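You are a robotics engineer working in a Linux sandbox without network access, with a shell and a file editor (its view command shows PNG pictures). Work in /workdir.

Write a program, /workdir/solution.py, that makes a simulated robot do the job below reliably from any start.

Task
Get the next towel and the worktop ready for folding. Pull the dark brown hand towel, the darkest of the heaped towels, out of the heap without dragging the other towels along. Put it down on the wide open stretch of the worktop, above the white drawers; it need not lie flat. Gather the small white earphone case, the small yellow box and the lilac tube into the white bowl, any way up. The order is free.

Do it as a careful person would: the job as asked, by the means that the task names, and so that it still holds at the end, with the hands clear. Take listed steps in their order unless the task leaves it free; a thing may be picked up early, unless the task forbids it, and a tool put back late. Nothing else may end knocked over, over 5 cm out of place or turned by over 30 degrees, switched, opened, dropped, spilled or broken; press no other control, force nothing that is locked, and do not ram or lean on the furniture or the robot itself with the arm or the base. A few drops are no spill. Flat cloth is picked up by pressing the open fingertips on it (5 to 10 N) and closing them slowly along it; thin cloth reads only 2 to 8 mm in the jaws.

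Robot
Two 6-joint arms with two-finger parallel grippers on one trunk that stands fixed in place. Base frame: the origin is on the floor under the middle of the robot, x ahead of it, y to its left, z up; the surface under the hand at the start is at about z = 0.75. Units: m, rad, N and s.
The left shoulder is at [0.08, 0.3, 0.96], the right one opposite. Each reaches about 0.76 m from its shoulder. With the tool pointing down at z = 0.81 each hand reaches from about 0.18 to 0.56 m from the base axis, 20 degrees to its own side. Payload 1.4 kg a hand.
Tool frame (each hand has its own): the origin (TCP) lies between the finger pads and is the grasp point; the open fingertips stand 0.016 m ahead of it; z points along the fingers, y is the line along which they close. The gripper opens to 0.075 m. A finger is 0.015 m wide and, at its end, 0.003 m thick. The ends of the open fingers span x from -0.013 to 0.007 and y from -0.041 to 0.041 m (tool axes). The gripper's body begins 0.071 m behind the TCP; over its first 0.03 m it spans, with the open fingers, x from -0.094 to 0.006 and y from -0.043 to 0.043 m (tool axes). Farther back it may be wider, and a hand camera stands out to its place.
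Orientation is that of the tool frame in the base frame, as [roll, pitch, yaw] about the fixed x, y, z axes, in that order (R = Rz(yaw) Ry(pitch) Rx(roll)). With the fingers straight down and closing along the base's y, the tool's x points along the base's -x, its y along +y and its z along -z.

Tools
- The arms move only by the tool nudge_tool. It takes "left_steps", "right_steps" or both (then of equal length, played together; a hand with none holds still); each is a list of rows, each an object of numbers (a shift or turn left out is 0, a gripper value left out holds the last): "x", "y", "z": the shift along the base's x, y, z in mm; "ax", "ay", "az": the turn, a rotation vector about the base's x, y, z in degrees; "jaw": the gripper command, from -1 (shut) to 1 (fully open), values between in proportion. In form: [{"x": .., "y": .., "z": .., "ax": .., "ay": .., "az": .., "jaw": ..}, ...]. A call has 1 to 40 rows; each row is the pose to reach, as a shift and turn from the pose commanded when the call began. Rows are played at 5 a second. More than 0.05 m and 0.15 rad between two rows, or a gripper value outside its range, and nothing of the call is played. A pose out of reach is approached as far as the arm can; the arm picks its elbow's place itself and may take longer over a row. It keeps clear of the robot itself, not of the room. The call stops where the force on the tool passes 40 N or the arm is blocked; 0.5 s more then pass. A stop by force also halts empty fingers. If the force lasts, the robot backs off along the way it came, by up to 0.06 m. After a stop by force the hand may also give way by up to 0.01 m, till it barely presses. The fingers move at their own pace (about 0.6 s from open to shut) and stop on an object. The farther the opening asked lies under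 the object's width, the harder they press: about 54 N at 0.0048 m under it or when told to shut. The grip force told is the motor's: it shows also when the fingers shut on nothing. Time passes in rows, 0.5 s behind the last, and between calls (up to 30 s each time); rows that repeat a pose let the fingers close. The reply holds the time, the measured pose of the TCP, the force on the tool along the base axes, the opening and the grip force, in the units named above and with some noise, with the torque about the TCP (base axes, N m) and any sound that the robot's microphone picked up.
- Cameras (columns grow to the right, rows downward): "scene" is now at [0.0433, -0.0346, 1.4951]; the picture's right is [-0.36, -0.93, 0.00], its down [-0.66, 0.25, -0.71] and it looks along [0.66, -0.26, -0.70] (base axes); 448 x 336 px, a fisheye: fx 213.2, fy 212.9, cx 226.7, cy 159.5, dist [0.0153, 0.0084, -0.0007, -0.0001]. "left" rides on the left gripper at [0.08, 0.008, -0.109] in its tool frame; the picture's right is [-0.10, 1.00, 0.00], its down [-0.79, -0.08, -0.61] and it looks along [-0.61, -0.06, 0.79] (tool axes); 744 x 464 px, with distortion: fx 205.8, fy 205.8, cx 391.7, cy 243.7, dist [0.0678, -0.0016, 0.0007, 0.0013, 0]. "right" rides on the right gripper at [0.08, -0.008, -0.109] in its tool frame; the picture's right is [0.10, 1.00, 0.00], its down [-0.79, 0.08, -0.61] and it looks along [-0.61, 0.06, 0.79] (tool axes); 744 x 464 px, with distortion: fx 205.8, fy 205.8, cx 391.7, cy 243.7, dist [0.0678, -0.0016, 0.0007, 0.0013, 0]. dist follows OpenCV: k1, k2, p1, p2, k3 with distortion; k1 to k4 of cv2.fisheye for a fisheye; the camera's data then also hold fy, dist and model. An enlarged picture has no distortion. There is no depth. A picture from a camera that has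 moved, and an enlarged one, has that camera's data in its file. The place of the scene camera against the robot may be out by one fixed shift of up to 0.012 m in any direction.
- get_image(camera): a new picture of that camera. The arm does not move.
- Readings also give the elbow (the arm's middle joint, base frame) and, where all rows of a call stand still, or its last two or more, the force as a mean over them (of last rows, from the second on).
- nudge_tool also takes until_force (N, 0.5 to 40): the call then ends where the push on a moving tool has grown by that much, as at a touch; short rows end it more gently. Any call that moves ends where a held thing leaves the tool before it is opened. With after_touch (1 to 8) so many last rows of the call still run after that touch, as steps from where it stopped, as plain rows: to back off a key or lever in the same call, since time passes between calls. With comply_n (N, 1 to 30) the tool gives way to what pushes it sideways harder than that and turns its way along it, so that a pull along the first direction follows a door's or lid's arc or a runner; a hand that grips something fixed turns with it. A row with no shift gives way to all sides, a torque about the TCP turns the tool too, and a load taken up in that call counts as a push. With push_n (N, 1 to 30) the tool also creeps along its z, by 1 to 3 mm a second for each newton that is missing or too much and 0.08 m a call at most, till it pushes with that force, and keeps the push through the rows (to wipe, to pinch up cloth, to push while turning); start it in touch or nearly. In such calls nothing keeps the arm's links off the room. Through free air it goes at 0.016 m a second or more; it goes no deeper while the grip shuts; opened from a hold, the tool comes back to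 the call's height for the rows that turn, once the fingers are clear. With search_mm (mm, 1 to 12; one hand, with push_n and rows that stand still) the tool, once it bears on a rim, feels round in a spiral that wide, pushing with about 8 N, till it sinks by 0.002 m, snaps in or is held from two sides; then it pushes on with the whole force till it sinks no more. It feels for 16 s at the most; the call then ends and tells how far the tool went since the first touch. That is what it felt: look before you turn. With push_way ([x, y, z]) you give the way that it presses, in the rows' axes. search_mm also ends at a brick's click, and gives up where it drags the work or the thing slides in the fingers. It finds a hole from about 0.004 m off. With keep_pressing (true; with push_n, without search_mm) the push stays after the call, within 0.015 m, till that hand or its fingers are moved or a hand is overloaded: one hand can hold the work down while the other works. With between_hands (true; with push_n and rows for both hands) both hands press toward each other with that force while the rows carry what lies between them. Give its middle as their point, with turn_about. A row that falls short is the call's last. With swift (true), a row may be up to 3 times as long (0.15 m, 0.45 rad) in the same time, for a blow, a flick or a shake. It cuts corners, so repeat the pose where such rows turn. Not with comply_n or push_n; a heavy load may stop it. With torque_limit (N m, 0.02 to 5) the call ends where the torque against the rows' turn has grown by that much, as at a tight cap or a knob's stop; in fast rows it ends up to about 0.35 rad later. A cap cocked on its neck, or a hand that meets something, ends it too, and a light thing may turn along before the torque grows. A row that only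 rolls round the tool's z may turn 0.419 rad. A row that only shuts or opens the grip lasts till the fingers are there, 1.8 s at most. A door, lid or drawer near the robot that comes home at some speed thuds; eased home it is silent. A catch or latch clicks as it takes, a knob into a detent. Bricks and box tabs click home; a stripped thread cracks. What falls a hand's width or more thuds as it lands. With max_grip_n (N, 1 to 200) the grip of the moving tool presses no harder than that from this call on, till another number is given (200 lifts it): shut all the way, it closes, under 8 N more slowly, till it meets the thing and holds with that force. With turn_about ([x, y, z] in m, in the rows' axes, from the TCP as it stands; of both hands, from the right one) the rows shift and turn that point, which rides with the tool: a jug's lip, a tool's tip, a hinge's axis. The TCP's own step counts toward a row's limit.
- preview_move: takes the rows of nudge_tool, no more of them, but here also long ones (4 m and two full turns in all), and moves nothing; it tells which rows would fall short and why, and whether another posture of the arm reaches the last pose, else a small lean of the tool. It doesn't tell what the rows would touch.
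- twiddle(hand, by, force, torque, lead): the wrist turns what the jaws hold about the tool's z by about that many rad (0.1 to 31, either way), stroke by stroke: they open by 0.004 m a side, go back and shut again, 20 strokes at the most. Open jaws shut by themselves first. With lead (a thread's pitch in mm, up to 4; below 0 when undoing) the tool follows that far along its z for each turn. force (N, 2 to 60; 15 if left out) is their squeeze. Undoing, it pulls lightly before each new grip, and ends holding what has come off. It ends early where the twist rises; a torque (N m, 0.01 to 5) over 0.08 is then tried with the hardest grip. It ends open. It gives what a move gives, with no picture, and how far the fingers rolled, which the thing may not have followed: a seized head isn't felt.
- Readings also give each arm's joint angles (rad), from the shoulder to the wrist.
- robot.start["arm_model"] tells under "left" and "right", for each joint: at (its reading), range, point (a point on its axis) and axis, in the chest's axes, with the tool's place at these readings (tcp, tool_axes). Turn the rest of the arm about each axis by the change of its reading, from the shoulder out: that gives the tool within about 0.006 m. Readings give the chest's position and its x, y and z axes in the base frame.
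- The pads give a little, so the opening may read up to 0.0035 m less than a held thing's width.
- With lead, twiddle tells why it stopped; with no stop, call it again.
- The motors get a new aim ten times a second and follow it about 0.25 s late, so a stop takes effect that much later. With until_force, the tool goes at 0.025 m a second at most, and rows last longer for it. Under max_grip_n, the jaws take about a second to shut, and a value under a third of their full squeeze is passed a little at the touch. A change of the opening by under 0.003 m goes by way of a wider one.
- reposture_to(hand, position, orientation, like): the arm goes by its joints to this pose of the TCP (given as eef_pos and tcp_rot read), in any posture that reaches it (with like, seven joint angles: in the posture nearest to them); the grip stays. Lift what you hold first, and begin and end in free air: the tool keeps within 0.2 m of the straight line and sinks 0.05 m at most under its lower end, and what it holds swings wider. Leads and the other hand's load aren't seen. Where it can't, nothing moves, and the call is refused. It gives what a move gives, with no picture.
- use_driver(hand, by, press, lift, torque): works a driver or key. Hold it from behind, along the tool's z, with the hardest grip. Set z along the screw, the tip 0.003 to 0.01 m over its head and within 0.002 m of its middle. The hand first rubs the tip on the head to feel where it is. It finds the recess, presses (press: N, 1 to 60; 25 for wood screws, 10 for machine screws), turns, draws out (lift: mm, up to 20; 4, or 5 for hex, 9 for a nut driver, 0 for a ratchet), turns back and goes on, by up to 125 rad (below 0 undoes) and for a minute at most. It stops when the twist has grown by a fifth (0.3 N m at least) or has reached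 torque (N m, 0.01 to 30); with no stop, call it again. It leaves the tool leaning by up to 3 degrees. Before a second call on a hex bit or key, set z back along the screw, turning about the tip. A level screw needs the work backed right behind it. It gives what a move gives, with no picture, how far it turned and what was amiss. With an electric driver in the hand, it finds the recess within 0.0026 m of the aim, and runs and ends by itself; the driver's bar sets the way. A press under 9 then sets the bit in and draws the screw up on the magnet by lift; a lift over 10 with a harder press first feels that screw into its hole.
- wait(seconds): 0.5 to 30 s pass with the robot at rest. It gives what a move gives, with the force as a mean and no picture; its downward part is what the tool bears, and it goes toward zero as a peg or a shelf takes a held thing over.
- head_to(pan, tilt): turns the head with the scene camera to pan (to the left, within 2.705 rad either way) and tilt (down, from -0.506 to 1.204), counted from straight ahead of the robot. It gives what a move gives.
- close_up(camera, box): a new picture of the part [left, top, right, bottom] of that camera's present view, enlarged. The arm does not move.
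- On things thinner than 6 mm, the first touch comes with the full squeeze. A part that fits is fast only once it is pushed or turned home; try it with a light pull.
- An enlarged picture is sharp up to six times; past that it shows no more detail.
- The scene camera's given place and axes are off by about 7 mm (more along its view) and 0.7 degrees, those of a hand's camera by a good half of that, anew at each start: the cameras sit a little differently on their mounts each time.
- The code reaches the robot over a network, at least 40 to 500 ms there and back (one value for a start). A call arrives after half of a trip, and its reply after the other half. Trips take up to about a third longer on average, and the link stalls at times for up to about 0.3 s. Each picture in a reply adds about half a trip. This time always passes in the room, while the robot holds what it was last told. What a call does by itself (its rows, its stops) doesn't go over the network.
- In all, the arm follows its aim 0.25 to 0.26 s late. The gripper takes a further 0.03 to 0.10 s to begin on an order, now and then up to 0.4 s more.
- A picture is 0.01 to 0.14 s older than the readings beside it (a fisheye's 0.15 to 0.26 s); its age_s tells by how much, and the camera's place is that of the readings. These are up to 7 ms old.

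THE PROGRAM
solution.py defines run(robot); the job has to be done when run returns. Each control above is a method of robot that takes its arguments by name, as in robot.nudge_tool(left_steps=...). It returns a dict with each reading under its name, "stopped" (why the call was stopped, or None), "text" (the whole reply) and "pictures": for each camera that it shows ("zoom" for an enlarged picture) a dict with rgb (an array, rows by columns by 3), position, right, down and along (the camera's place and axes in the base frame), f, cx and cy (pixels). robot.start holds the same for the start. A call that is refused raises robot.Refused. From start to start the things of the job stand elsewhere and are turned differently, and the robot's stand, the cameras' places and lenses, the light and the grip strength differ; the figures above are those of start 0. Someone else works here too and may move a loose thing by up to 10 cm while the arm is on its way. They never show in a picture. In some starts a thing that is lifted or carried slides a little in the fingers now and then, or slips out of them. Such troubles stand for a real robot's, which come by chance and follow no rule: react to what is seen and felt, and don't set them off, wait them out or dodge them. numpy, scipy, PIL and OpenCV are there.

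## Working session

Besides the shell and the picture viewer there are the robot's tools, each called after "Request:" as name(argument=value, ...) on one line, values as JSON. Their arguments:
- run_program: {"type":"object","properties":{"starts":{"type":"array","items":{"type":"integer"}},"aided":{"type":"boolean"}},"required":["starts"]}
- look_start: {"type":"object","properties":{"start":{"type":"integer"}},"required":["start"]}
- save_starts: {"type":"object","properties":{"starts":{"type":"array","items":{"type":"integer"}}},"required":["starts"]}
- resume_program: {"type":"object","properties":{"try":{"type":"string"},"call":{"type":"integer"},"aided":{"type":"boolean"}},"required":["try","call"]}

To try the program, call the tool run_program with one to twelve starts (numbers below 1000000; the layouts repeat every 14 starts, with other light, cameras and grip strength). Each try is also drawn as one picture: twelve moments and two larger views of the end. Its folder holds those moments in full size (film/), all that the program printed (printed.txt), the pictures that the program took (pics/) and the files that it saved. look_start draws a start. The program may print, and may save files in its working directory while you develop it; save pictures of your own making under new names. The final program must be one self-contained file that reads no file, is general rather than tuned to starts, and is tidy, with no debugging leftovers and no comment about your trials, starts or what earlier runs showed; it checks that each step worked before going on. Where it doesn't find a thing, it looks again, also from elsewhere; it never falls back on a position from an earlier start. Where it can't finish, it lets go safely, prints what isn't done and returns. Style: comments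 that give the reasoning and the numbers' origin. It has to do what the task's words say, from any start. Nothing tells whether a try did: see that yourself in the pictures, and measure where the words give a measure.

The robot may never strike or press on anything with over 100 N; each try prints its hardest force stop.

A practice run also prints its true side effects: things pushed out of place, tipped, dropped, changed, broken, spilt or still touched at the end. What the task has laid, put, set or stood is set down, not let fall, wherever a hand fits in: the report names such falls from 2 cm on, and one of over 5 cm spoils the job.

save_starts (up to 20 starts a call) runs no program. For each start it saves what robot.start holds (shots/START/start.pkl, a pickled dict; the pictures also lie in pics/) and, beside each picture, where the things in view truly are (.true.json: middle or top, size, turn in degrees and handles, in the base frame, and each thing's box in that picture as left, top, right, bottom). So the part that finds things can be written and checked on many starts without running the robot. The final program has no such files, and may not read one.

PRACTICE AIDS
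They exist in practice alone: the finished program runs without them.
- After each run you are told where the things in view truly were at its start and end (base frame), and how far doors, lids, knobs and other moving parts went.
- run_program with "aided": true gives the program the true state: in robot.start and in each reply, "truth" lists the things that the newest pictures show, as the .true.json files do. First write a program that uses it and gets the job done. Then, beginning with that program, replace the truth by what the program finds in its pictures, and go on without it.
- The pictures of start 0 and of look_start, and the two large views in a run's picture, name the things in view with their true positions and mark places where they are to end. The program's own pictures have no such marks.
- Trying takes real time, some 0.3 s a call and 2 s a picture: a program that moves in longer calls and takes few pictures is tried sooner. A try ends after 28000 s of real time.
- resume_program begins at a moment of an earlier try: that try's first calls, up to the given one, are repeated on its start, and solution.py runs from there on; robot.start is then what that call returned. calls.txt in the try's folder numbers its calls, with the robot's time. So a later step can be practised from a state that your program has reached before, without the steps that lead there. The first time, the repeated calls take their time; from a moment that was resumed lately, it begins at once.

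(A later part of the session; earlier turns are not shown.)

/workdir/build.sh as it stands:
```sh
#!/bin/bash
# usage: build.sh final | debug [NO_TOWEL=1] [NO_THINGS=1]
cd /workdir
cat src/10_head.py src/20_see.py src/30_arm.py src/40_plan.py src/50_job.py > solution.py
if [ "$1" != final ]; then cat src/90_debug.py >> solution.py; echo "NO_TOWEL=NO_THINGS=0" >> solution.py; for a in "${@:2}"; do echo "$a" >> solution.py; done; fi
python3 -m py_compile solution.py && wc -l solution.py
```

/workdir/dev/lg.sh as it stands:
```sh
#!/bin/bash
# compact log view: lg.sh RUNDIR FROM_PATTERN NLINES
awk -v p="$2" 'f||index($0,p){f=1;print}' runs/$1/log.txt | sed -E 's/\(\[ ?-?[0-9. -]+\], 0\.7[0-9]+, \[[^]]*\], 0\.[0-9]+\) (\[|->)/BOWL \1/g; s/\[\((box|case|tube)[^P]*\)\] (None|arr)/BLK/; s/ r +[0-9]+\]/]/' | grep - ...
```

Request:
resume_program(try="036_start302", call=51, aided=true)

```text
start 302: the program ran to its end; ended at 215 s after 120 calls; force stops 0; side effects: none; picture: runs/037_start302/film.png
truly, at the start (base frame, m): dark brown hand towel middle [0.309, -0.735, 0.763], its own corners [[0.274, -0.887, 0.753], [0.143, -0.615, 0.754], [0.143, -0.685, 0.754], [0.241, -0.89, 0.759]], 27% lying open; folding top top [0.573, -0.276, 0.75], turned -135.0 degrees; white earphone case middle [0.3, -0.171, 0.763], turned 60.0 degrees; white bowl middle [0.481, 0.03, 0.781], turned 47.0 degrees; yellow plaster box middle [0.374, -0.064, 0.763], turned -139.0 degrees; lilac hand cream tube middle [0.391, -0.184, 0.758], turned -147.0 degrees; top white drawer unit drawer middle [0.353, -0.24, 0.639], slid to 0.0 (shut 0.0, open 0.475); slate grey hand towel middle [0.172, -0.699, 0.816], its own corners [[0.312, -0.777, 0.837], [0.051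, -0.541, 0.735], [-0.019, -0.669, 0.819], [0.194, -0.922, 0.753]], 26% lying open
truly, at the end (base frame, m): dark brown hand towel middle [0.309, -0.735, 0.763], its own corners [[0.274, -0.887, 0.753], [0.143, -0.615, 0.754], [0.143, -0.685, 0.754], [0.241, -0.89, 0.759]], 27% lying open; folding top top [0.573, -0.276, 0.75], turned -135.0 degrees; white earphone case middle [0.483, 0.016, 0.77], turned 10.0 degrees; white bowl middle [0.481, 0.033, 0.781], turned 44.0 degrees; yellow plaster box middle [0.474, 0.06, 0.774], turned -78.0 degrees; lilac hand cream tube middle [0.466, 0.011, 0.792], turned -54.0 degrees; slate grey hand towel middle [0.172, -0.699, 0.816], its own corners [[0.312, -0.777, 0.837], [0.051, -0.541, 0.735], [-0.019, -0.669, 0.819], [0.194, -0.922, 0.753]], 26% lying open; dark mauve bath towel middle [0.141, -0.769, 0.792], its own corners [[0.357, -0.809, 0.778], [-0.071, -0.757, 0.753], [-0.057, -0.663, 0.808], [0.364, -0.705, 0.849]], 11% lying open; black brush case middle [-0.178, -0.614, 0.788], turned -135.0 degrees; mauve grey bath towel middle [0.117, -0.852, 0.827], its own corners [[0.372, -0.84, 0.808], [-0.093, -0.706, 0.81], [-0.115, -0.788, 0.808], [0.361, -0.806, 0.881]], 13% lying open; clear box lid middle [-0.237, -0.666, 0.833], turned to -0.0 degrees (shut 0.0, open 100.0); grey make-up box middle [-0.223, -0.659, 0.786], turned -135.0 degrees; clear storage box middle [-0.235, -0.667, 0.79], turned -135.0 degrees; face towel carton middle [-0.276, -0.716, 0.789], turned -135.0 degrees; black lipstick middle [0.028, -0.97, 0.825], turned -35.0 degrees; black hair clip middle [-0.187, -0.873, 0.758], turned -151.0 degrees
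truly, parts that move: top white drawer unit drawer slides from 0 (shut) to 475 (open) mm: 0 at the start, 0 to 0 on the way, 0 at the end; clear box lid turns from 0 (shut) to 100 (open) degrees: -0 at the start, -0 to -0 on the way, -0 at the end; second white drawer unit drawer slides from 0 (shut) to 475 (open) mm: -0 at the start, -0 to -0 on the way, -0 at the end; third white drawer unit drawer slides from 0 (shut) to 475 (open) mm: 0 at the start, 0 to 0 on the way, 0 at the end; trolley castor turns from 0 (shut) to 360 (open) degrees: 0 at the start, 0 to 0 on the way, 0 at the end; trolley wheel turns from 0 (shut) to 360 (open) degrees: 0 at the start, 0 to 0 on the way, 0 at the end; right white cupboard door turns from 0 (shut) to 108 (open) degrees: 0 at the start, 0 to 0 on the way, 0 at the end; left arm of the rose gold glasses turns from 0 (shut) to 90 (open) degrees: 0.5 at the start, 0.5 to 0.5 on the way, 0.5 at the end
Not done: the brown towel is not on the open worktop
```

```bash
cd /workdir; dev/lg.sh 037_start302 "find_thing pic tube [0.4" 44 | cut -c1-170; ./build.sh debug NO_TOWEL=1 TUCK=2
```

```text
[ 142.2] find_thing pic tube [0.494 0.049] 0.220 BOWL -> None
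[ 142.2] find_thing pic tube [0.494 0.049] 0.070 BOWL -> None
[ 146.2] #66 left 14 rows at [0.24  0.451 1.021] w 0.0749 g 0.0 F [3.1, 1.8, 2.5]  
[ 147.2] #67 right 1 rows at [ 0.034 -0.602  1.015] w 0.0746 g 0.0 F [-0.4, -2.3, 1.6]  
[ 152.0] #69 right 20 rows at [ 0.5   -0.151  0.934] w 0.0746 g 0.1 F [-4.0, -1.2, -2.0]  
[ 153.0] #71 right 1 rows at [ 0.491 -0.113  0.929] w 0.0746 g 0.0 F [-11.7, -4.3, -2.4]  
[ 153.0] find_thing pic tube [0.494 0.049] 0.130 BOWL -> ([ 0.473 -0.047], 0.052, 0.856)
[ 153.0] find_bowl pic [0.494 0.049] 0.120 [ 0.491 -0.113  0.929] -> ([0.478 0.038], 0.754, [ 0.008 -0.069], 0.777)
[ 153.0] search  tube -> None
[ 153.0] plan_grasp right tube ([ 0.473 -0.047], 0.052, 0.856) BOWL [] None -> (P([ 0.448 -0.05   0.784] lean 32 hd -9), [-0.  0.  1.], 6.021, tube, 0, 0.007, 2.474)
[ 153.0] plan_grasp left tube ([ 0.473 -0.047], 0.052, 0.856) BOWL [] None -> (P([ 0.454 -0.049  0.787] lean 40 hd -150), [-0.727 -0.419  1.   ], 3.665, tube, 0, 0.007, 2
[ 153.0] plan_grasp right tube ([ 0.473 -0.047], 0.052, 0.856) BOWL [] None -> (P([ 0.448 -0.05   0.784] lean 32 hd -9), [-0.  0.  1.], 6.021, tube, 0, 0.007, 2.474)
[ 159.5] #73 right 1 rows at [ 0.491 -0.112  0.927] w 0.0 g 0.1 F [0.2, 0.0, -0.2]  
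[ 161.7] #75 right 6 rows at [ 0.446 -0.051  0.896] w 0.0 g 0.0 F [6.7, 4.3, 1.3]  
[ 161.7] find_thing pic tube [ 0.473 -0.047] 0.130 BOWL -> ([ 0.476 -0.05 ], 0.000, 0.945)
[ 161.7] find_bowl pic [0.478 0.038] 0.120 [ 0.446 -0.051  0.896] -> ([0.477 0.039], 0.756, [ 0.004 -0.062], 0.836)
[ 161.7] plan_grasp right tube ([ 0.476 -0.05 ], 0.000, 0.945) BOWL [] arr -> (P([ 0.453 -0.051  0.782] lean 6 hd -12), [-0.  0.  1.], 6.066, tube, 0, 0.007, 2.418)
[ 164.7] #78 right 5 rows at [ 0.452 -0.05   0.845] w 0.0 g 0.0 F [-11.3, -5.4, 0.3]  
[ 164.7] find_thing pic tube [ 0.476 -0.05 ] 0.040 -> ([ 0.464 -0.052], 0.000, 0.706)
[ 164.7] plan_grasp right tube ([ 0.464 -0.052], 0.000, 0.706) BOWL [] arr -> (P([ 0.441 -0.052  0.782] lean 6 hd -19), [-0.  0.  1.], 5.949, tube, 0, 0.007, 2.097)
[ 167.7] #81 right 9 rows at [ 0.444 -0.051  0.787] w 0.0 g 0.1 F [-0.4, -0.7, 2.8]  
[ 167.7] find_thing pic tube [ 0.464 -0.052] 0.040 -> None
[ 167.7] straddle  right tube -> (P([ 0.441 -0.052  0.782] lean 6 hd -19), [-0.  0.  1.], 5.949, tube, 0, 0.007, 2.097)
[ 171.1] #84 right 11 rows at [ 0.445 -0.11   0.783] w 0.0 g 0.1 F [4.7, 3.8, 3.5]  
[ 171.1]       TRUTH lilac hand cream tube [0.459, -0.107, 0.758] yaw -89.0 tilt 0
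[ 171.1] plan_grasp right tube ([ 0.461 -0.122], 0.000, 0.706) BOWL [] None -> (P([ 0.456 -0.122  0.767] lean 10 hd -0), [-0. -0.  1.], 0.000, tube, 0.055, 0.017, 0.213)
[ 172.9] #87 right 4 rows at [ 0.418 -0.13   0.879] w 0.0 g 0.0 F [3.1, 0.8, -2.6]  
[ 172.9]       TRUTH lilac hand cream tube [0.456, -0.112, 0.758] yaw -89.0 tilt 0
[ 174.2] #88 right 1 rows at [ 0.418 -0.131  0.88 ] w 0.0554 g 0.1 F [1.4, 1.4, -0.8]  
[ 175.8] #90 right 4 rows at [ 0.456 -0.123  0.886] w 0.0554 g 0.1 F [2.0, 0.1, 0.1]  
[ 175.8] find_thing pic tube [ 0.461 -0.122] 0.130 BOWL -> ([ 0.47  -0.108], 0.052, 0.961)
[ 175.8] find_bowl pic [0.477 0.039] 0.120 [ 0.456 -0.123  0.886] -> ([0.477 0.036], 0.754, [ 0.009 -0.046], 0.876)
[ 175.8] plan_grasp right tube ([ 0.47  -0.108], 0.052, 0.961) BOWL [] arr -> (P([ 0.465 -0.108  0.767] lean 10 hd 3), [-0. -0.  1.], 0.052, tube, 0.055, 0.017, 0.252)
[ 178.8] #93 right 5 rows at [ 0.467 -0.111  0.822] w 0.0554 g 0.1 F [-3.8, -2.3, 1.1]  
[ 178.8] find_thing pic tube [ 0.47  -0.108] 0.040 -> ([ 0.468 -0.108], 0.052, 0.956)
[ 178.8] plan_grasp right tube ([ 0.468 -0.108], 0.052, 0.956) BOWL [] arr -> (P([ 0.463 -0.108  0.767] lean 10 hd 3), [-0. -0.  1.], 0.052, tube, 0.055, 0.017, 0.210)
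[ 181.8] #96 right 9 rows at [ 0.468 -0.109  0.769] w 0.0554 g 0.0 F [-4.7, -2.0, 1.2]  
[ 181.8] find_thing pic tube [ 0.468 -0.108] 0.040 -> ([ 0.467 -0.109], 0.000, 0.963)
[ 181.8] straddle  right tube -> (P([ 0.463 -0.108  0.767] lean 10 hd 3), [-0. -0.  1.], 0.052, tube, 0.055, 0.017, 0.210)
[ 186.0] #98 right 3 rows at [ 0.468 -0.108  0.769] w 0.0205 g 16.7 F [-3.9, -1.0, 1.5]  
[ 188.0] #100 right 6 rows at [ 0.463 -0.111  0.864] w 0.0205 g 17.7 F [-0.9, -2.0, -2.6]  
[ 188.0]       TRUTH lilac hand cream tube [0.449, -0.116, 0.853] yaw -90.0 tilt 2
[ 188.0] free_end pic P([ 0.463 -0.111  0.864] lean 10 hd 3) 0.021 -> [ 0.037 -0.     0.002]
[ 188.0] DROOP 0.008 opening 0.0205
1532 solution.py
```

Request:
run_program(starts=[309,310,311,312,315,316,318,321], aided=true)

```text
start 309: the program ran to its end; ended at 203 s after 154 calls; force stops 0; side effects: none; picture: runs/038_start309/film.png
truly, at the start (base frame, m): dark brown hand towel middle [0.38, -0.735, 0.763], its own corners [[0.344, -0.887, 0.753], [0.214, -0.615, 0.754], [0.214, -0.685, 0.754], [0.311, -0.89, 0.759]], 27% lying open; folding top top [0.643, -0.276, 0.75], turned -135.0 degrees; white earphone case middle [0.38, -0.197, 0.763], turned 174.0 degrees; white bowl middle [0.556, 0.001, 0.781], turned -138.0 degrees; yellow plaster box middle [0.444, -0.16, 0.763], turned 71.0 degrees; lilac hand cream tube middle [0.329, -0.117, 0.758], turned 102.0 degrees; top white drawer unit drawer middle [0.424, -0.24, 0.639], slid to 0.0 (shut 0.0, open 0.475)
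truly, at the end (base frame, m): dark brown hand towel middle [0.38, -0.735, 0.763], its own corners [[0.344, -0.887, 0.753], [0.214, -0.615, 0.754], [0.214, -0.685, 0.754], [0.311, -0.89, 0.759]], 27% lying open; folding top top [0.643, -0.276, 0.75], turned -135.0 degrees; white earphone case middle [0.584, 0.009, 0.77], turned 91.0 degrees; white bowl middle [0.565, 0.009, 0.781], turned -141.0 degrees; yellow plaster box middle [0.554, 0.006, 0.788], turned 86.0 degrees; lilac hand cream tube middle [0.518, -0.008, 0.786], turned -172.0 degrees; black brush case middle [-0.107, -0.614, 0.788], turned -135.0 degrees; clear box lid middle [-0.166, -0.666, 0.833], turned to -0.0 degrees (shut 0.0, open 100.0); slate grey hand towel middle [0.242, -0.699, 0.816], its own corners [[0.383, -0.777, 0.837], [0.122, -0.541, 0.735], [0.051, -0.669, 0.819], [0.264, -0.922, 0.753]], 26% lying open; grey make-up box middle [-0.153, -0.659, 0.786], turned -135.0 degrees; clear storage box middle [-0.165, -0.667, 0.79], turned -135.0 degrees; dark mauve bath towel middle [0.212, -0.769, 0.792], its own corners [[0.428, -0.809, 0.778], [-0.001, -0.757, 0.753], [0.014, -0.663, 0.808], [0.435, -0.705, 0.849]], 11% lying open; mauve grey bath towel middle [0.187, -0.852, 0.827], its own corners [[0.443, -0.84, 0.808], [-0.023, -0.706, 0.81], [-0.045, -0.788, 0.808], [0.431, -0.806, 0.881]], 13% lying open; face towel carton middle [-0.206, -0.716, 0.789], turned -135.0 degrees; black hair clip middle [-0.116, -0.873, 0.758], turned -151.0 degrees; pale blue case lid middle [-0.054, -0.956, 0.805], turned to -0.0 degrees (shut 0.0, open 100.0)
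truly, parts that move: top white drawer unit drawer slides from 0 (shut) to 475 (open) mm: 0 at the start, 0 to 0 on the way, 0 at the end; clear box lid turns from 0 (shut) to 100 (open) degrees: -0 at the start, -0 to -0 on the way, -0 at the end; second white drawer unit drawer slides from 0 (shut) to 475 (open) mm: -0 at the start, -0 to -0 on the way, -0 at the end; third white drawer unit drawer slides from 0 (shut) to 475 (open) mm: 0 at the start, 0 to 0 on the way, 0 at the end; pale blue case lid turns from 0 (shut) to 100 (open) degrees: -0 at the start, -0 to -0 on the way, -0 at the end; trolley castor turns from 0 (shut) to 360 (open) degrees: 0 at the start, 0 to 0 on the way, 0 at the end; trolley wheel turns from 0 (shut) to 360 (open) degrees: 0 at the start, 0 to 0 on the way, 0 at the end; right white cupboard door turns from 0 (shut) to 108 (open) degrees: 0 at the start, 0 to 0 on the way, 0 at the end
placed white earphone case at 0.104 near 0.079 phi -129 bowl [0.556 0.001]
lilac tube: stopped in row 6 (right hand): the held thing left the tool; the commanded pose is now the measured one
Not done: the brown towel is not on the open worktop

start 310: the program ran to its end; ended at 13 s after 7 calls; force stops 0; side effects: none; picture: runs/038_start310/film.png
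truly, at the start (base frame, m): dark brown hand towel middle [0.274, -0.77, 0.763], its own corners [[0.238, -0.922, 0.753], [0.108, -0.651, 0.754], [0.108, -0.721, 0.754], [0.205, -0.925, 0.759]], 27% lying open; folding top top [0.537, -0.311, 0.75], turned -135.0 degrees; white earphone case middle [0.234, -0.282, 0.763], turned -80.0 degrees; white bowl middle [0.485, 0.067, 0.781], turned 85.0 degrees; yellow plaster box middle [0.353, -0.076, 0.763], turned 140.0 degrees; lilac hand cream tube middle [0.457, -0.178, 0.758], turned 129.0 degrees; top white drawer unit drawer middle [0.318, -0.275, 0.639], slid to 0.0 (shut 0.0, open 0.475); slate grey hand towel middle [0.136, -0.734, 0.816], its own corners [[0.277, -0.812, 0.837], [0.016, -0.576, 0.735], [-0.055, -0.704, 0.819], [0.158, -0.957, 0.753]], 26% lying open
truly, at the end (base frame, m): dark brown hand towel middle [0.274, -0.77, 0.763], its own corners [[0.238, -0.922, 0.753], [0.108, -0.651, 0.754], [0.108, -0.721, 0.754], [0.205, -0.925, 0.759]], 27% lying open; folding top top [0.537, -0.311, 0.75], turned -135.0 degrees; white earphone case middle [0.234, -0.282, 0.763], turned -80.0 degrees; white bowl middle [0.485, 0.067, 0.781], turned 85.0 degrees; yellow plaster box middle [0.353, -0.076, 0.763], turned 140.0 degrees; lilac hand cream tube middle [0.457, -0.178, 0.758], turned 129.0 degrees; slate grey hand towel middle [0.136, -0.734, 0.816], its own corners [[0.277, -0.812, 0.837], [0.016, -0.576, 0.735], [-0.055, -0.704, 0.819], [0.158, -0.957, 0.753]], 26% lying open; dark mauve bath towel middle [0.106, -0.804, 0.792], its own corners [[0.322, -0.845, 0.778], [-0.107, -0.792, 0.753], [-0.092, -0.698, 0.808], [0.329, -0.74, 0.849]], 11% lying open; black brush case middle [-0.213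, -0.649, 0.788], turned -135.0 degrees; mauve grey bath towel middle [0.081, -0.887, 0.827], its own corners [[0.337, -0.876, 0.808], [-0.129, -0.742, 0.81], [-0.151, -0.824, 0.808], [0.326, -0.841, 0.881]], 13% lying open; clear box lid middle [-0.272, -0.701, 0.833], turned to -0.0 degrees (shut 0.0, open 100.0); grey make-up box middle [-0.259, -0.694, 0.786], turned -135.0 degrees; clear storage box middle [-0.271, -0.702, 0.79], turned -135.0 degrees
truly, parts that move: top white drawer unit drawer slides from 0 (shut) to 475 (open) mm: 0 at the start, 0 to 0 on the way, 0 at the end; clear box lid turns from 0 (shut) to 100 (open) degrees: -0 at the start, -0 to -0 on the way, -0 at the end
harness: no place

start 311: the program ran to its end; ended at 298 s after 261 calls; force stops 0; side effects: none; picture: runs/038_start311/film.png
truly, at the start (base frame, m): dark brown hand towel middle [0.309, -0.735, 0.763], its own corners [[0.274, -0.887, 0.753], [0.143, -0.615, 0.754], [0.143, -0.685, 0.754], [0.241, -0.89, 0.759]], 27% lying open; folding top top [0.573, -0.276, 0.75], turned -135.0 degrees; white earphone case middle [0.366, -0.054, 0.763], turned 166.0 degrees; white bowl middle [0.508, 0.107, 0.781], turned 44.0 degrees; yellow plaster box middle [0.327, -0.172, 0.763], turned 78.0 degrees; lilac hand cream tube middle [0.487, -0.203, 0.758], turned 178.0 degrees; top white drawer unit drawer middle [0.353, -0.24, 0.639], slid to 0.0 (shut 0.0, open 0.475)
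truly, at the end (base frame, m): dark brown hand towel middle [0.309, -0.735, 0.763], its own corners [[0.274, -0.887, 0.753], [0.143, -0.615, 0.754], [0.143, -0.685, 0.754], [0.241, -0.89, 0.759]], 27% lying open; folding top top [0.573, -0.276, 0.75], turned -135.0 degrees; white earphone case middle [0.507, 0.129, 0.77], turned -174.0 degrees; white bowl middle [0.508, 0.111, 0.781], turned 44.0 degrees; yellow plaster box middle [0.516, 0.094, 0.773], turned 108.0 degrees; lilac hand cream tube middle [0.493, 0.129, 0.792], turned 122.0 degrees; slate grey hand towel middle [0.172, -0.699, 0.816], its own corners [[0.312, -0.777, 0.837], [0.051, -0.541, 0.735], [-0.019, -0.669, 0.819], [0.194, -0.922, 0.753]], 26% lying open; dark mauve bath towel middle [0.141, -0.769, 0.792], its own corners [[0.357, -0.809, 0.778], [-0.071, -0.757, 0.753], [-0.057, -0.663, 0.808], [0.364, -0.705, 0.849]], 11% lying open; black brush case middle [-0.178, -0.614, 0.788], turned -135.0 degrees; mauve grey bath towel middle [0.117, -0.852, 0.827], its own corners [[0.372, -0.84, 0.808], [-0.093, -0.706, 0.81], [-0.115, -0.788, 0.808], [0.361, -0.806, 0.881]], 13% lying open; clear box lid middle [-0.237, -0.666, 0.833], turned to -0.0 degrees (shut 0.0, open 100.0); grey make-up box middle [-0.223, -0.659, 0.786], turned -135.0 degrees; clear storage box middle [-0.235, -0.667, 0.79], turned -135.0 degrees; face towel carton middle [-0.276, -0.716, 0.789], turned -135.0 degrees; black lipstick middle [0.028, -0.97, 0.825], turned -35.0 degrees; black hair clip middle [-0.187, -0.873, 0.758], turned -151.0 degrees
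truly, parts that move: top white drawer unit drawer slides from 0 (shut) to 475 (open) mm: 0 at the start, 0 to 0 on the way, 0 at the end; clear box lid turns from 0 (shut) to 100 (open) degrees: -0 at the start, -0 to -0 on the way, -0 at the end; second white drawer unit drawer slides from 0 (shut) to 475 (open) mm: -0 at the start, -0 to -0 on the way, -0 at the end; third white drawer unit drawer slides from 0 (shut) to 475 (open) mm: 0 at the start, 0 to 0 on the way, 0 at the end; trolley wheel turns from 0 (shut) to 360 (open) degrees: 0 at the start, 0 to 0 on the way, 0 at the end; trolley castor turns from 0 (shut) to 360 (open) degrees: 0 at the start, 0 to 0 on the way, 0 at the end; right white cupboard door turns from 0 (shut) to 108 (open) degrees: 0 at the start, 0 to 0 on the way, 0 at the end; pale blue case lid turns from 0 (shut) to 100 (open) degrees: -0 at the start, -0 to -0 on the way, -0 at the end
placed lilac tube at 0.088 near 0.080 phi -146 bowl [0.508 0.107]
lilac tube: it does not come away from the bowl
Not done: the brown towel is not on the open worktop

start 312: the program ran to its end; ended at 16 s after 7 calls; force stops 0; side effects: none; picture: runs/038_start312/film.png
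truly, at the start (base frame, m): dark brown hand towel middle [0.738, -0.401, 0.763], its own corners [[0.821, -0.534, 0.753], [0.536, -0.434, 0.754], [0.586, -0.483, 0.754], [0.8, -0.559, 0.759]], 27% lying open; folding top top [0.6, 0.11, 0.75], turned -90.0 degrees; white earphone case middle [0.369, 0.077, 0.763], turned -94.0 degrees; white bowl middle [0.34, 0.253, 0.781], turned -16.0 degrees; yellow plaster box middle [0.293, 0.108, 0.763], turned 79.0 degrees; lilac hand cream tube middle [0.466, 0.031, 0.758], turned 61.0 degrees; top white drawer unit drawer middle [0.419, -0.02, 0.639], slid to 0.0 (shut 0.0, open 0.475)
truly, at the end (base frame, m): dark brown hand towel middle [0.738, -0.401, 0.763], its own corners [[0.821, -0.534, 0.753], [0.536, -0.434, 0.754], [0.586, -0.483, 0.754], [0.8, -0.559, 0.759]], 27% lying open; folding top top [0.6, 0.11, 0.75], turned -90.0 degrees; white earphone case middle [0.369, 0.077, 0.763], turned -94.0 degrees; white bowl middle [0.34, 0.253, 0.781], turned -16.0 degrees; yellow plaster box middle [0.293, 0.108, 0.763], turned 79.0 degrees; lilac hand cream tube middle [0.466, 0.031, 0.758], turned 61.0 degrees; clear box lid middle [0.303, -0.738, 0.833], turned to -0.0 degrees (shut 0.0, open 100.0); black brush case middle [0.308, -0.66, 0.788], turned -90.0 degrees; lilac face cloth middle [-0.109, -0.801, 0.753], its own corners [[-0.272, -0.651, 0.753], [-0.259, -0.953, 0.753], [0.045, -0.945, 0.753], [0.031, -0.643, 0.753]], 100% lying open; grey make-up box middle [0.308, -0.724, 0.786], turned -90.0 degrees; clear storage box middle [0.305, -0.738, 0.79], turned -90.0 degrees; sponge middle [0.1, -0.9, 0.766]; face towel carton middle [0.311, -0.802, 0.789], turned -90.0 degrees; trolley castor middle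 [0.557, 0.583, 0.778], turned to 0.0 degrees (shut 0.0, open 360.0); trolley wheel middle [0.552, 0.583, 0.765], turned to 0.0 degrees (shut 0.0, open 360.0)
truly, parts that move: top white drawer unit drawer slides from 0 (shut) to 475 (open) mm: 0 at the start, 0 to 0 on the way, 0 at the end; clear box lid turns from 0 (shut) to 100 (open) degrees: -0 at the start, -0 to -0 on the way, -0 at the end; trolley castor turns from 0 (shut) to 360 (open) degrees: 0 at the start, 0 to 0 on the way, 0 at the end; trolley wheel turns from 0 (shut) to 360 (open) degrees: 0 at the start, 0 to 0 on the way, 0 at the end
harness: no place

start 315: the program ran to its end; ended at 216 s after 154 calls; force stops 0; side effects: none; picture: runs/038_start315/film.png
truly, at the start (base frame, m): dark brown hand towel middle [0.345, -0.77, 0.763], its own corners [[0.309, -0.922, 0.753], [0.178, -0.651, 0.754], [0.178, -0.721, 0.754], [0.276, -0.925, 0.759]], 27% lying open; folding top top [0.608, -0.311, 0.75], turned -135.0 degrees; white earphone case middle [0.344, -0.177, 0.763], turned -49.0 degrees; white bowl middle [0.53, 0.065, 0.781], turned -146.0 degrees; yellow plaster box middle [0.388, -0.05, 0.763], turned 98.0 degrees; lilac hand cream tube middle [0.47, -0.182, 0.758], turned -49.0 degrees; top white drawer unit drawer middle [0.388, -0.275, 0.639], slid to 0.0 (shut 0.0, open 0.475)
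truly, at the end (base frame, m): dark brown hand towel middle [0.345, -0.77, 0.763], its own corners [[0.309, -0.922, 0.753], [0.178, -0.651, 0.754], [0.178, -0.721, 0.754], [0.276, -0.925, 0.759]], 27% lying open; folding top top [0.608, -0.311, 0.75], turned -135.0 degrees; white earphone case middle [0.538, 0.052, 0.77], turned 19.0 degrees; white bowl middle [0.53, 0.065, 0.781], turned -146.0 degrees; yellow plaster box middle [0.515, 0.087, 0.775], turned 111.0 degrees; lilac hand cream tube middle [0.513, 0.048, 0.792], turned -49.0 degrees; slate grey hand towel middle [0.207, -0.734, 0.816], its own corners [[0.347, -0.812, 0.837], [0.087, -0.576, 0.735], [0.016, -0.704, 0.819], [0.229, -0.957, 0.753]], 26% lying open; black brush case middle [-0.143, -0.649, 0.788], turned -135.0 degrees; clear box lid middle [-0.201, -0.701, 0.833], turned to -0.0 degrees (shut 0.0, open 100.0); dark mauve bath towel middle [0.176, -0.804, 0.792], its own corners [[0.392, -0.845, 0.778], [-0.036, -0.792, 0.753], [-0.021, -0.698, 0.808], [0.399, -0.74, 0.849]], 11% lying open; grey make-up box middle [-0.188, -0.694, 0.786], turned -135.0 degrees; clear storage box middle [-0.2, -0.702, 0.79], turned -135.0 degrees; mauve grey bath towel middle [0.152, -0.887, 0.827], its own corners [[0.408, -0.876, 0.808], [-0.058, -0.742, 0.81], [-0.08, -0.824, 0.808], [0.396, -0.841, 0.881]], 13% lying open; face towel carton middle [-0.241, -0.752, 0.789], turned -135.0 degrees
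truly, parts that move: top white drawer unit drawer slides from 0 (shut) to 475 (open) mm: 0 at the start, 0 to 0 on the way, 0 at the end; clear box lid turns from 0 (shut) to 100 (open) degrees: -0 at the start, -0 to -0 on the way, -0 at the end; second white drawer unit drawer slides from 0 (shut) to 475 (open) mm: -0 at the start, -0 to -0 on the way, -0 at the end; third white drawer unit drawer slides from 0 (shut) to 475 (open) mm: 0 at the start, 0 to 0 on the way, 0 at the end; trolley castor turns from 0 (shut) to 360 (open) degrees: 0 at the start, 0 to 0 on the way, 0 at the end; trolley wheel turns from 0 (shut) to 360 (open) degrees: 0 at the start, 0 to 0 on the way, 0 at the end; right white cupboard door turns from 0 (shut) to 108 (open) degrees: 0 at the start, 0 to 0 on the way, 0 at the end
placed yellow box at 0.103 near 0.089 phi -133 bowl [0.53  0.065]
Not done: the brown towel is not on the open worktop

start 316: the program ran to its end; ended at 14 s after 7 calls; force stops 0; side effects: none; picture: runs/038_start316/film.png
truly, at the start (base frame, m): dark brown hand towel middle [0.309, -0.735, 0.763], its own corners [[0.274, -0.887, 0.753], [0.143, -0.615, 0.754], [0.143, -0.685, 0.754], [0.241, -0.89, 0.759]], 27% lying open; folding top top [0.573, -0.276, 0.75], turned -135.0 degrees; white earphone case middle [0.3, -0.171, 0.763], turned 60.0 degrees; white bowl middle [0.481, 0.03, 0.781], turned 47.0 degrees; yellow plaster box middle [0.374, -0.064, 0.763], turned -139.0 degrees; lilac hand cream tube middle [0.391, -0.184, 0.758], turned -147.0 degrees; top white drawer unit drawer middle [0.353, -0.24, 0.639], slid to 0.0 (shut 0.0, open 0.475); slate grey hand towel middle [0.172, -0.699, 0.816], its own corners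 [[0.312, -0.777, 0.837], [0.051, -0.541, 0.735], [-0.019, -0.669, 0.819], [0.194, -0.922, 0.753]], 26% lying open
truly, at the end (base frame, m): dark brown hand towel middle [0.309, -0.735, 0.763], its own corners [[0.274, -0.887, 0.753], [0.143, -0.615, 0.754], [0.143, -0.685, 0.754], [0.241, -0.89, 0.759]], 27% lying open; folding top top [0.573, -0.276, 0.75], turned -135.0 degrees; white earphone case middle [0.3, -0.171, 0.763], turned 60.0 degrees; white bowl middle [0.481, 0.03, 0.781], turned 47.0 degrees; yellow plaster box middle [0.374, -0.064, 0.763], turned -139.0 degrees; lilac hand cream tube middle [0.391, -0.184, 0.758], turned -147.0 degrees; slate grey hand towel middle [0.172, -0.699, 0.816], its own corners [[0.312, -0.777, 0.837], [0.051, -0.541, 0.735], [-0.019, -0.669, 0.819], [0.194, -0.922, 0.753]], 26% lying open; dark mauve bath towel middle [0.141, -0.769, 0.792], its own corners [[0.357, -0.809, 0.778], [-0.071, -0.757, 0.753], [-0.057, -0.663, 0.808], [0.364, -0.705, 0.849]], 11% lying open; black brush case middle [-0.178, -0.614, 0.788], turned -135.0 degrees; mauve grey bath towel middle [0.117, -0.852, 0.827], its own corners [[0.372, -0.84, 0.808], [-0.093, -0.706, 0.81], [-0.115, -0.788, 0.808], [0.361, -0.806, 0.881]], 13% lying open; clear box lid middle [-0.237, -0.666, 0.833], turned to -0.0 degrees (shut 0.0, open 100.0); grey make-up box middle [-0.223, -0.659, 0.786], turned -135.0 degrees; clear storage box middle [-0.235, -0.667, 0.79], turned -135.0 degrees; face towel carton middle [-0.276, -0.716, 0.789], turned -135.0 degrees; black lipstick middle [0.028, -0.97, 0.825], turned -35.0 degrees
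truly, parts that move: top white drawer unit drawer slides from 0 (shut) to 475 (open) mm: 0 at the start, 0 to 0 on the way, 0 at the end; clear box lid turns from 0 (shut) to 100 (open) degrees: -0 at the start, -0 to -0 on the way, -0 at the end
harness: no place

start 318: the program ran to its end; ended at 30 s after 23 calls; force stops 0; side effects: earphone case is still touched; picture: runs/038_start318/film.png
truly, at the start (base frame, m): dark brown hand towel middle [0.309, -0.806, 0.763], its own corners [[0.274, -0.958, 0.753], [0.143, -0.686, 0.754], [0.143, -0.756, 0.754], [0.241, -0.961, 0.759]], 27% lying open; folding top top [0.573, -0.346, 0.75], turned -135.0 degrees; white earphone case middle [0.267, -0.209, 0.763], turned -158.0 degrees; white bowl middle [0.547, -0.043, 0.781], turned 47.0 degrees; yellow plaster box middle [0.391, -0.151, 0.763], turned 38.0 degrees; lilac hand cream tube middle [0.457, -0.22, 0.758], turned 23.0 degrees; top white drawer unit drawer middle [0.353, -0.31, 0.639], slid to 0.0 (shut 0.0, open 0.475)
truly, at the end (base frame, m): folding top top [0.573, -0.346, 0.75], turned -135.0 degrees; white earphone case middle [0.264, -0.211, 0.858], turned -152.0 degrees; white bowl middle [0.547, -0.043, 0.781], turned 47.0 degrees; yellow plaster box middle [0.391, -0.151, 0.763], turned 38.0 degrees; lilac hand cream tube middle [0.457, -0.22, 0.758], turned 23.0 degrees; top white drawer unit drawer middle [0.353, -0.31, 0.639], slid to 0.0 (shut 0.0, open 0.475); second white drawer unit drawer middle [0.353, -0.31, 0.509], slid to -0.0 (shut 0.0, open 0.475)
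truly, parts that move: top white drawer unit drawer slides from 0 (shut) to 475 (open) mm: 0 at the start, 0 to 0 on the way, 0 at the end; clear box lid turns from 0 (shut) to 100 (open) degrees: -0 at the start, -0 to -0 on the way, -0 at the end; second white drawer unit drawer slides from 0 (shut) to 475 (open) mm: -0 at the start, -0 to -0 on the way, -0 at the end; third white drawer unit drawer slides from 0 (shut) to 475 (open) mm: 0 at the start, 0 to 0 on the way, 0 at the end
harness: row 7 steps farther than a row can; nothing moved

start 321: the program ran to its end; ended at 227 s after 176 calls; force stops 0; side effects: none; picture: runs/038_start321/film.png
truly, at the start (base frame, m): dark brown hand towel middle [0.274, -0.77, 0.763], its own corners [[0.238, -0.922, 0.753], [0.108, -0.651, 0.754], [0.108, -0.721, 0.754], [0.205, -0.925, 0.759]], 27% lying open; folding top top [0.537, -0.311, 0.75], turned -135.0 degrees; white earphone case middle [0.319, -0.066, 0.763], turned 61.0 degrees; white bowl middle [0.506, 0.062, 0.781], turned 69.0 degrees; yellow plaster box middle [0.308, -0.165, 0.763], turned 118.0 degrees; lilac hand cream tube middle [0.442, -0.22, 0.758], turned 7.0 degrees; top white drawer unit drawer middle [0.318, -0.275, 0.639], slid to 0.0 (shut 0.0, open 0.475)
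truly, at the end (base frame, m): dark brown hand towel middle [0.274, -0.77, 0.763], its own corners [[0.238, -0.922, 0.753], [0.108, -0.651, 0.754], [0.108, -0.721, 0.754], [0.205, -0.925, 0.759]], 27% lying open; folding top top [0.537, -0.311, 0.75], turned -135.0 degrees; white earphone case middle [0.508, 0.082, 0.77], turned 173.0 degrees; white bowl middle [0.506, 0.064, 0.781], turned 69.0 degrees; yellow plaster box middle [0.51, 0.042, 0.773], turned -78.0 degrees; lilac hand cream tube middle [0.475, 0.077, 0.791], turned -67.0 degrees; slate grey hand towel middle [0.136, -0.734, 0.816], its own corners [[0.277, -0.812, 0.837], [0.016, -0.576, 0.735], [-0.055, -0.704, 0.819], [0.158, -0.957, 0.753]], 26% lying open; dark mauve bath towel middle [0.106, -0.804, 0.792], its own corners [[0.322, -0.845, 0.778], [-0.107, -0.792, 0.753], [-0.092, -0.698, 0.808], [0.329, -0.74, 0.849]], 11% lying open; black brush case middle [-0.213, -0.649, 0.788], turned -135.0 degrees; mauve grey bath towel middle [0.081, -0.887, 0.827], its own corners [[0.337, -0.876, 0.808], [-0.129, -0.742, 0.81], [-0.151, -0.824, 0.808], [0.326, -0.841, 0.881]], 13% lying open; clear box lid middle [-0.272, -0.701, 0.833], turned to -0.0 degrees (shut 0.0, open 100.0); grey make-up box middle [-0.259, -0.694, 0.786], turned -135.0 degrees; clear storage box middle [-0.271, -0.702, 0.79], turned -135.0 degrees; face towel carton middle [-0.312, -0.752, 0.789], turned -135.0 degrees; black lipstick middle [-0.007, -1.006, 0.825], turned -35.0 degrees
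truly, parts that move: top white drawer unit drawer slides from 0 (shut) to 475 (open) mm: 0 at the start, 0 to 0 on the way, 0 at the end; clear box lid turns from 0 (shut) to 100 (open) degrees: -0 at the start, -0 to -0 on the way, -0 at the end; second white drawer unit drawer slides from 0 (shut) to 475 (open) mm: -0 at the start, -0 to -0 on the way, -0 at the end; third white drawer unit drawer slides from 0 (shut) to 475 (open) mm: 0 at the start, 0 to 0 on the way, 0 at the end; trolley castor turns from 0 (shut) to 360 (open) degrees: 0 at the start, 0 to 0 on the way, 0 at the end; trolley wheel turns from 0 (shut) to 360 (open) degrees: 0 at the start, 0 to 0 on the way, 0 at the end; right white cupboard door turns from 0 (shut) to 108 (open) degrees: 0 at the start, 0 to 0 on the way, 0 at the end
placed yellow box at 0.093 near 0.082 phi -152 bowl [0.506 0.062]
yellow box: the yellow box is not under the hand
Not done: the brown towel is not on the open worktop
```

```bash
cd /workdir; f(){ dev/lg.sh 038_start$1 "PLACED" 400 | grep -E "$2|find_bowl|TRUTH white bowl| w 0.0 g" | grep -v plan_release | sed -E 's/ BOWL//; s/ (BLK|\[\] None|\[\] arr)//; s/\(\[[^]]*\], [0-9.-]+, [0-9.]+\) -> \(P/-> (P/' | cut -c1-150; }; f 311 "tube" | sed -n 8,62p | grep -v plan_grasp; echo; f 321 "box" | sed -n 1,24p
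```

```text
[ 121.1] find_bowl pic [0.514 0.104] 0.120 -> ([0.503 0.117], 0.754, [0.042 0.012], 0.764)
[ 127.2]       TRUTH white bowl [0.508, 0.111, 0.781] yaw 44.0 tilt 0
[ 129.2] find_bowl pic [0.514 0.104] 0.120 [0.476 0.08  0.902] -> ([0.501 0.122], 0.756, [0.028 0.   ], 0.854)
[ 140.4] #112 left 1 rows at [0.241 0.448 1.026] w 0.0 g 17.7 F [1.6, 0.7, 0.3]  
[ 144.2] #114 left 16 rows at [0.499 0.006 0.918] w 0.0 g 17.6 F [-0.7, 0.4, 1.4]  
[ 144.2] find_thing pic tube [0.485 0.013] 0.130 -> ([0.483 0.016], 2.827, 0.962)
[ 144.2] find_bowl pic [0.514 0.104] 0.120 [0.499 0.006 0.918] -> ([0.545 0.112], 0.744, [-0.017  0.14 ], 0.634)
[ 147.4] #117 left 7 rows at [0.46  0.023 0.824] w 0.0 g 18.0 F [7.4, -5.3, -0.5]  
[ 147.4] find_thing pic tube [0.483 0.016] 0.040 -> ([0.484 0.019], 2.827, 0.952)
[ 150.2] #120 left 9 rows at [0.462 0.022 0.798] w 0.0 g 18.6 F [1.3, -1.4, 1.3]  
[ 150.2] find_thing pic tube [0.484 0.019] 0.040 -> ([0.483 0.02 ], 2.827, 0.657)
[ 150.2] straddle  left tube -> (P([0.46  0.025 0.783] lean 20 hd 3), [-0. -0.  1.], 0.049, tube, 0, 0.007, 0.833)
[ 153.2] #123 left 11 rows at [ 0.424 -0.036  0.785] w 0.0 g 18.4 F [-4.8, 5.4, 0.6]  
[ 154.7] #126 left 4 rows at [ 0.409 -0.019  0.888] w 0.0 g 18.0 F [-2.1, 2.6, -3.1]  
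[ 157.3] find_thing pic tube [ 0.447 -0.04 ] 0.130 -> ([0.481 0.016], 2.827, 0.960)
[ 157.3] find_bowl pic [0.545 0.112] 0.120 [ 0.438 -0.039  0.898] -> ([0.517 0.111], 0.745, [-0.032  0.027], 0.673)
[ 162.4] #131 left 1 rows at [ 0.439 -0.039  0.896] w 0.0 g 22.8 F [-2.0, 1.4, 0.5]  
[ 163.6] #133 left 2 rows at [0.459 0.027 0.893] w 0.0 g 23.0 F [-1.3, -0.4, -0.3]  
[ 163.6] find_thing pic tube [0.481 0.016] 0.130 -> ([0.48  0.012], 2.618, 0.587)
[ 163.6] find_bowl pic [0.517 0.111] 0.120 [0.459 0.027 0.893] -> ([0.517 0.103], 0.746, [-0.017  0.048], 0.724)
[ 166.3] #136 left 5 rows at [0.491 0.005 0.849] w 0.0 g 22.6 F [-9.6, 7.1, -2.0]  
[ 166.3] find_thing pic tube [0.48  0.012] 0.040 -> ([0.483 0.015], 2.827, 0.961)
[ 168.0] #139 left 4 rows at [0.459 0.023 0.829] w 0.0 g 22.6 F [5.6, -4.7, -1.4]  
[ 168.0] find_thing pic tube [0.483 0.015] 0.040 -> ([0.481 0.015], 2.775, 0.731)
[ 170.7] #142 left 9 rows at [0.46  0.024 0.795] w 0.0 g 22.2 F [0.5, -0.9, 1.8]  
[ 170.7] find_thing pic tube [0.481 0.015] 0.040 -> ([0.483 0.019], 2.827, 0.682)
[ 170.7] straddle  left tube -> (P([0.458 0.026 0.783] lean 30 hd -34), [-0.  0.  1.], 5.692, tube, 0, 0.007, 1.704)
[ 173.8] #145 left 11 rows at [ 0.434 -0.04   0.785] w 0.0 g 23.3 F [-2.1, 3.7, 0.7]  
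[ 175.3] #148 left 4 rows at [ 0.42  -0.028  0.888] w 0.0 g 23.2 F [0.7, 1.2, -2.9]  
[ 177.7] find_thing pic tube [ 0.459 -0.047] 0.130 -> ([0.479 0.015], 2.827, 0.964)
[ 177.7] find_bowl pic [0.517 0.103] 0.120 [ 0.453 -0.047  0.897] -> ([0.511 0.112], 0.749, [-0.044  0.02 ], 0.589)
[ 182.7] #153 left 1 rows at [ 0.454 -0.046  0.894] w 0.0 g 41.4 F [2.3, -1.9, 0.9]  
[ 183.8] #155 left 2 rows at [0.459 0.026 0.896] w 0.0 g 41.9 F [10.0, -6.8, 0.9]  
[ 183.8] find_thing pic tube [0.479 0.015] 0.130 -> ([0.479 0.012], 2.723, 0.806)
[ 183.8] find_bowl pic [0.511 0.112] 0.120 [0.459 0.026 0.896] -> ([0.519 0.103], 0.746, [-0.01   0.053], 0.736)
[ 186.5] #158 left 5 rows at [0.488 0.007 0.845] w 0.0 g 41.6 F [-9.6, 6.5, -0.2]  
[ 186.5] find_thing pic tube [0.479 0.012] 0.040 -> ([0.482 0.014], 2.827, 0.963)
[ 188.0] #161 left 3 rows at [0.46  0.023 0.83 ] w 0.0 g 41.3 F [1.9, -1.5, -1.3]  
[ 188.0] find_thing pic tube [0.482 0.014] 0.040 -> ([0.481 0.014], 2.670, 0.670)
[ 189.7] #164 left 4 rows at [0.491 0.004 0.848] w 0.0 g 41.9 F [-9.1, 5.4, -1.3]  

[  59.7] PLACED ====================================== yellow plaster box [ 0.47  -0.024]
[  63.1] find_bowl pic [0.35 0.  ] 0.500 -> ([0.51  0.062], 0.750, [-0.002 -0.001], 0.854)
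[  63.1] find_thing pic box [0.35 0.  ] 0.500 -> ([ 0.476 -0.027], 2.670, 0.948)
[  91.2] find_bowl pic [0.51  0.062] 0.120 -> ([0.504 0.064], 0.756, [-0.041 -0.025], 0.623)
[  99.0] find_bowl pic [0.51  0.062] 0.120 [0.478 0.086 0.902] -> ([0.504 0.062], 0.757, [-0.051 -0.014], 0.735)
[  99.0] plan_grasp right box -> (P([ 0.484 -0.036  0.793] lean 16 hd -10), [-0.  0.  1.], 6.074, box, 0, 0.007, 1.547)
[  99.0] plan_grasp left box -> (P([ 0.483 -0.032  0.793] lean 30 hd -12), [-0.  0.  1.], 6.074, box, 0, 0.007, 1.557)
[  99.0] plan_grasp left box -> (P([ 0.483 -0.032  0.793] lean 30 hd -12), [-0.  0.  1.], 6.074, box, 0, 0.007, 1.557)
[ 103.7] #78 left 1 rows at [0.48  0.085 0.907] w 0.0 g 8.5 F [5.7, -2.7, 1.7]  
[ 105.6] #80 left 4 rows at [ 0.482 -0.032  0.905] w 0.0 g 8.0 F [10.3, -8.3, 2.3]  
[ 105.6] find_thing pic box [ 0.476 -0.027] 0.130 -> ([ 0.472 -0.036], 2.670, 0.964)
[ 105.6] find_bowl pic [0.51  0.062] 0.120 [ 0.482 -0.032  0.905] -> ([0.533 0.051], 0.749, [0.023 0.082], 0.589)
[ 105.6] plan_grasp left box -> (P([ 0.452 -0.029  0.793] lean 30 hd 2), [-0. -0.  1.], 0.037, box, 0, 0.007, 1.223)
[ 108.5] #83 left 5 rows at [ 0.454 -0.028  0.851] w 0.0 g 7.8 F [4.5, -2.2, -0.5]  
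[ 108.5] find_thing pic box [ 0.472 -0.036] 0.040 -> ([ 0.474 -0.034], 2.670, 0.948)
[ 108.5] plan_grasp left box -> (P([ 0.454 -0.027  0.793] lean 30 hd 2), [-0. -0.  1.], 0.038, box, 0, 0.007, 1.280)
[ 111.5] #86 left 9 rows at [ 0.458 -0.029  0.807] w 0.0 g 8.4 F [1.3, -1.6, 0.1]  
[ 111.5] find_thing pic box [ 0.474 -0.034] 0.040 -> ([ 0.478 -0.032], 2.670, 0.755)
[ 111.5] straddle  left box -> (P([ 0.454 -0.027  0.793] lean 30 hd 2), [-0. -0.  1.], 0.038, box, 0, 0.007, 1.280)
[ 114.9] #89 left 11 rows at [ 0.415 -0.084  0.795] w 0.0 g 8.4 F [-3.3, 5.6, 0.4]  
[ 114.9] plan_grasp left box -> (P([ 0.431 -0.086  0.767] lean 20 hd -27), [-0.  0.  1.], 5.812, box, 0.062, 0.017, 0.310)
[ 116.7] #92 left 4 rows at [ 0.401 -0.067  0.885] w 0.0 g 8.3 F [-1.8, 2.0, -3.5]  
[ 120.0] find_thing pic box [ 0.437 -0.088] 0.130 -> ([ 0.472 -0.03 ], 2.723, 0.955)
[ 120.0] find_bowl pic [0.533 0.051] 0.120 [ 0.432 -0.087  0.898] -> None
```

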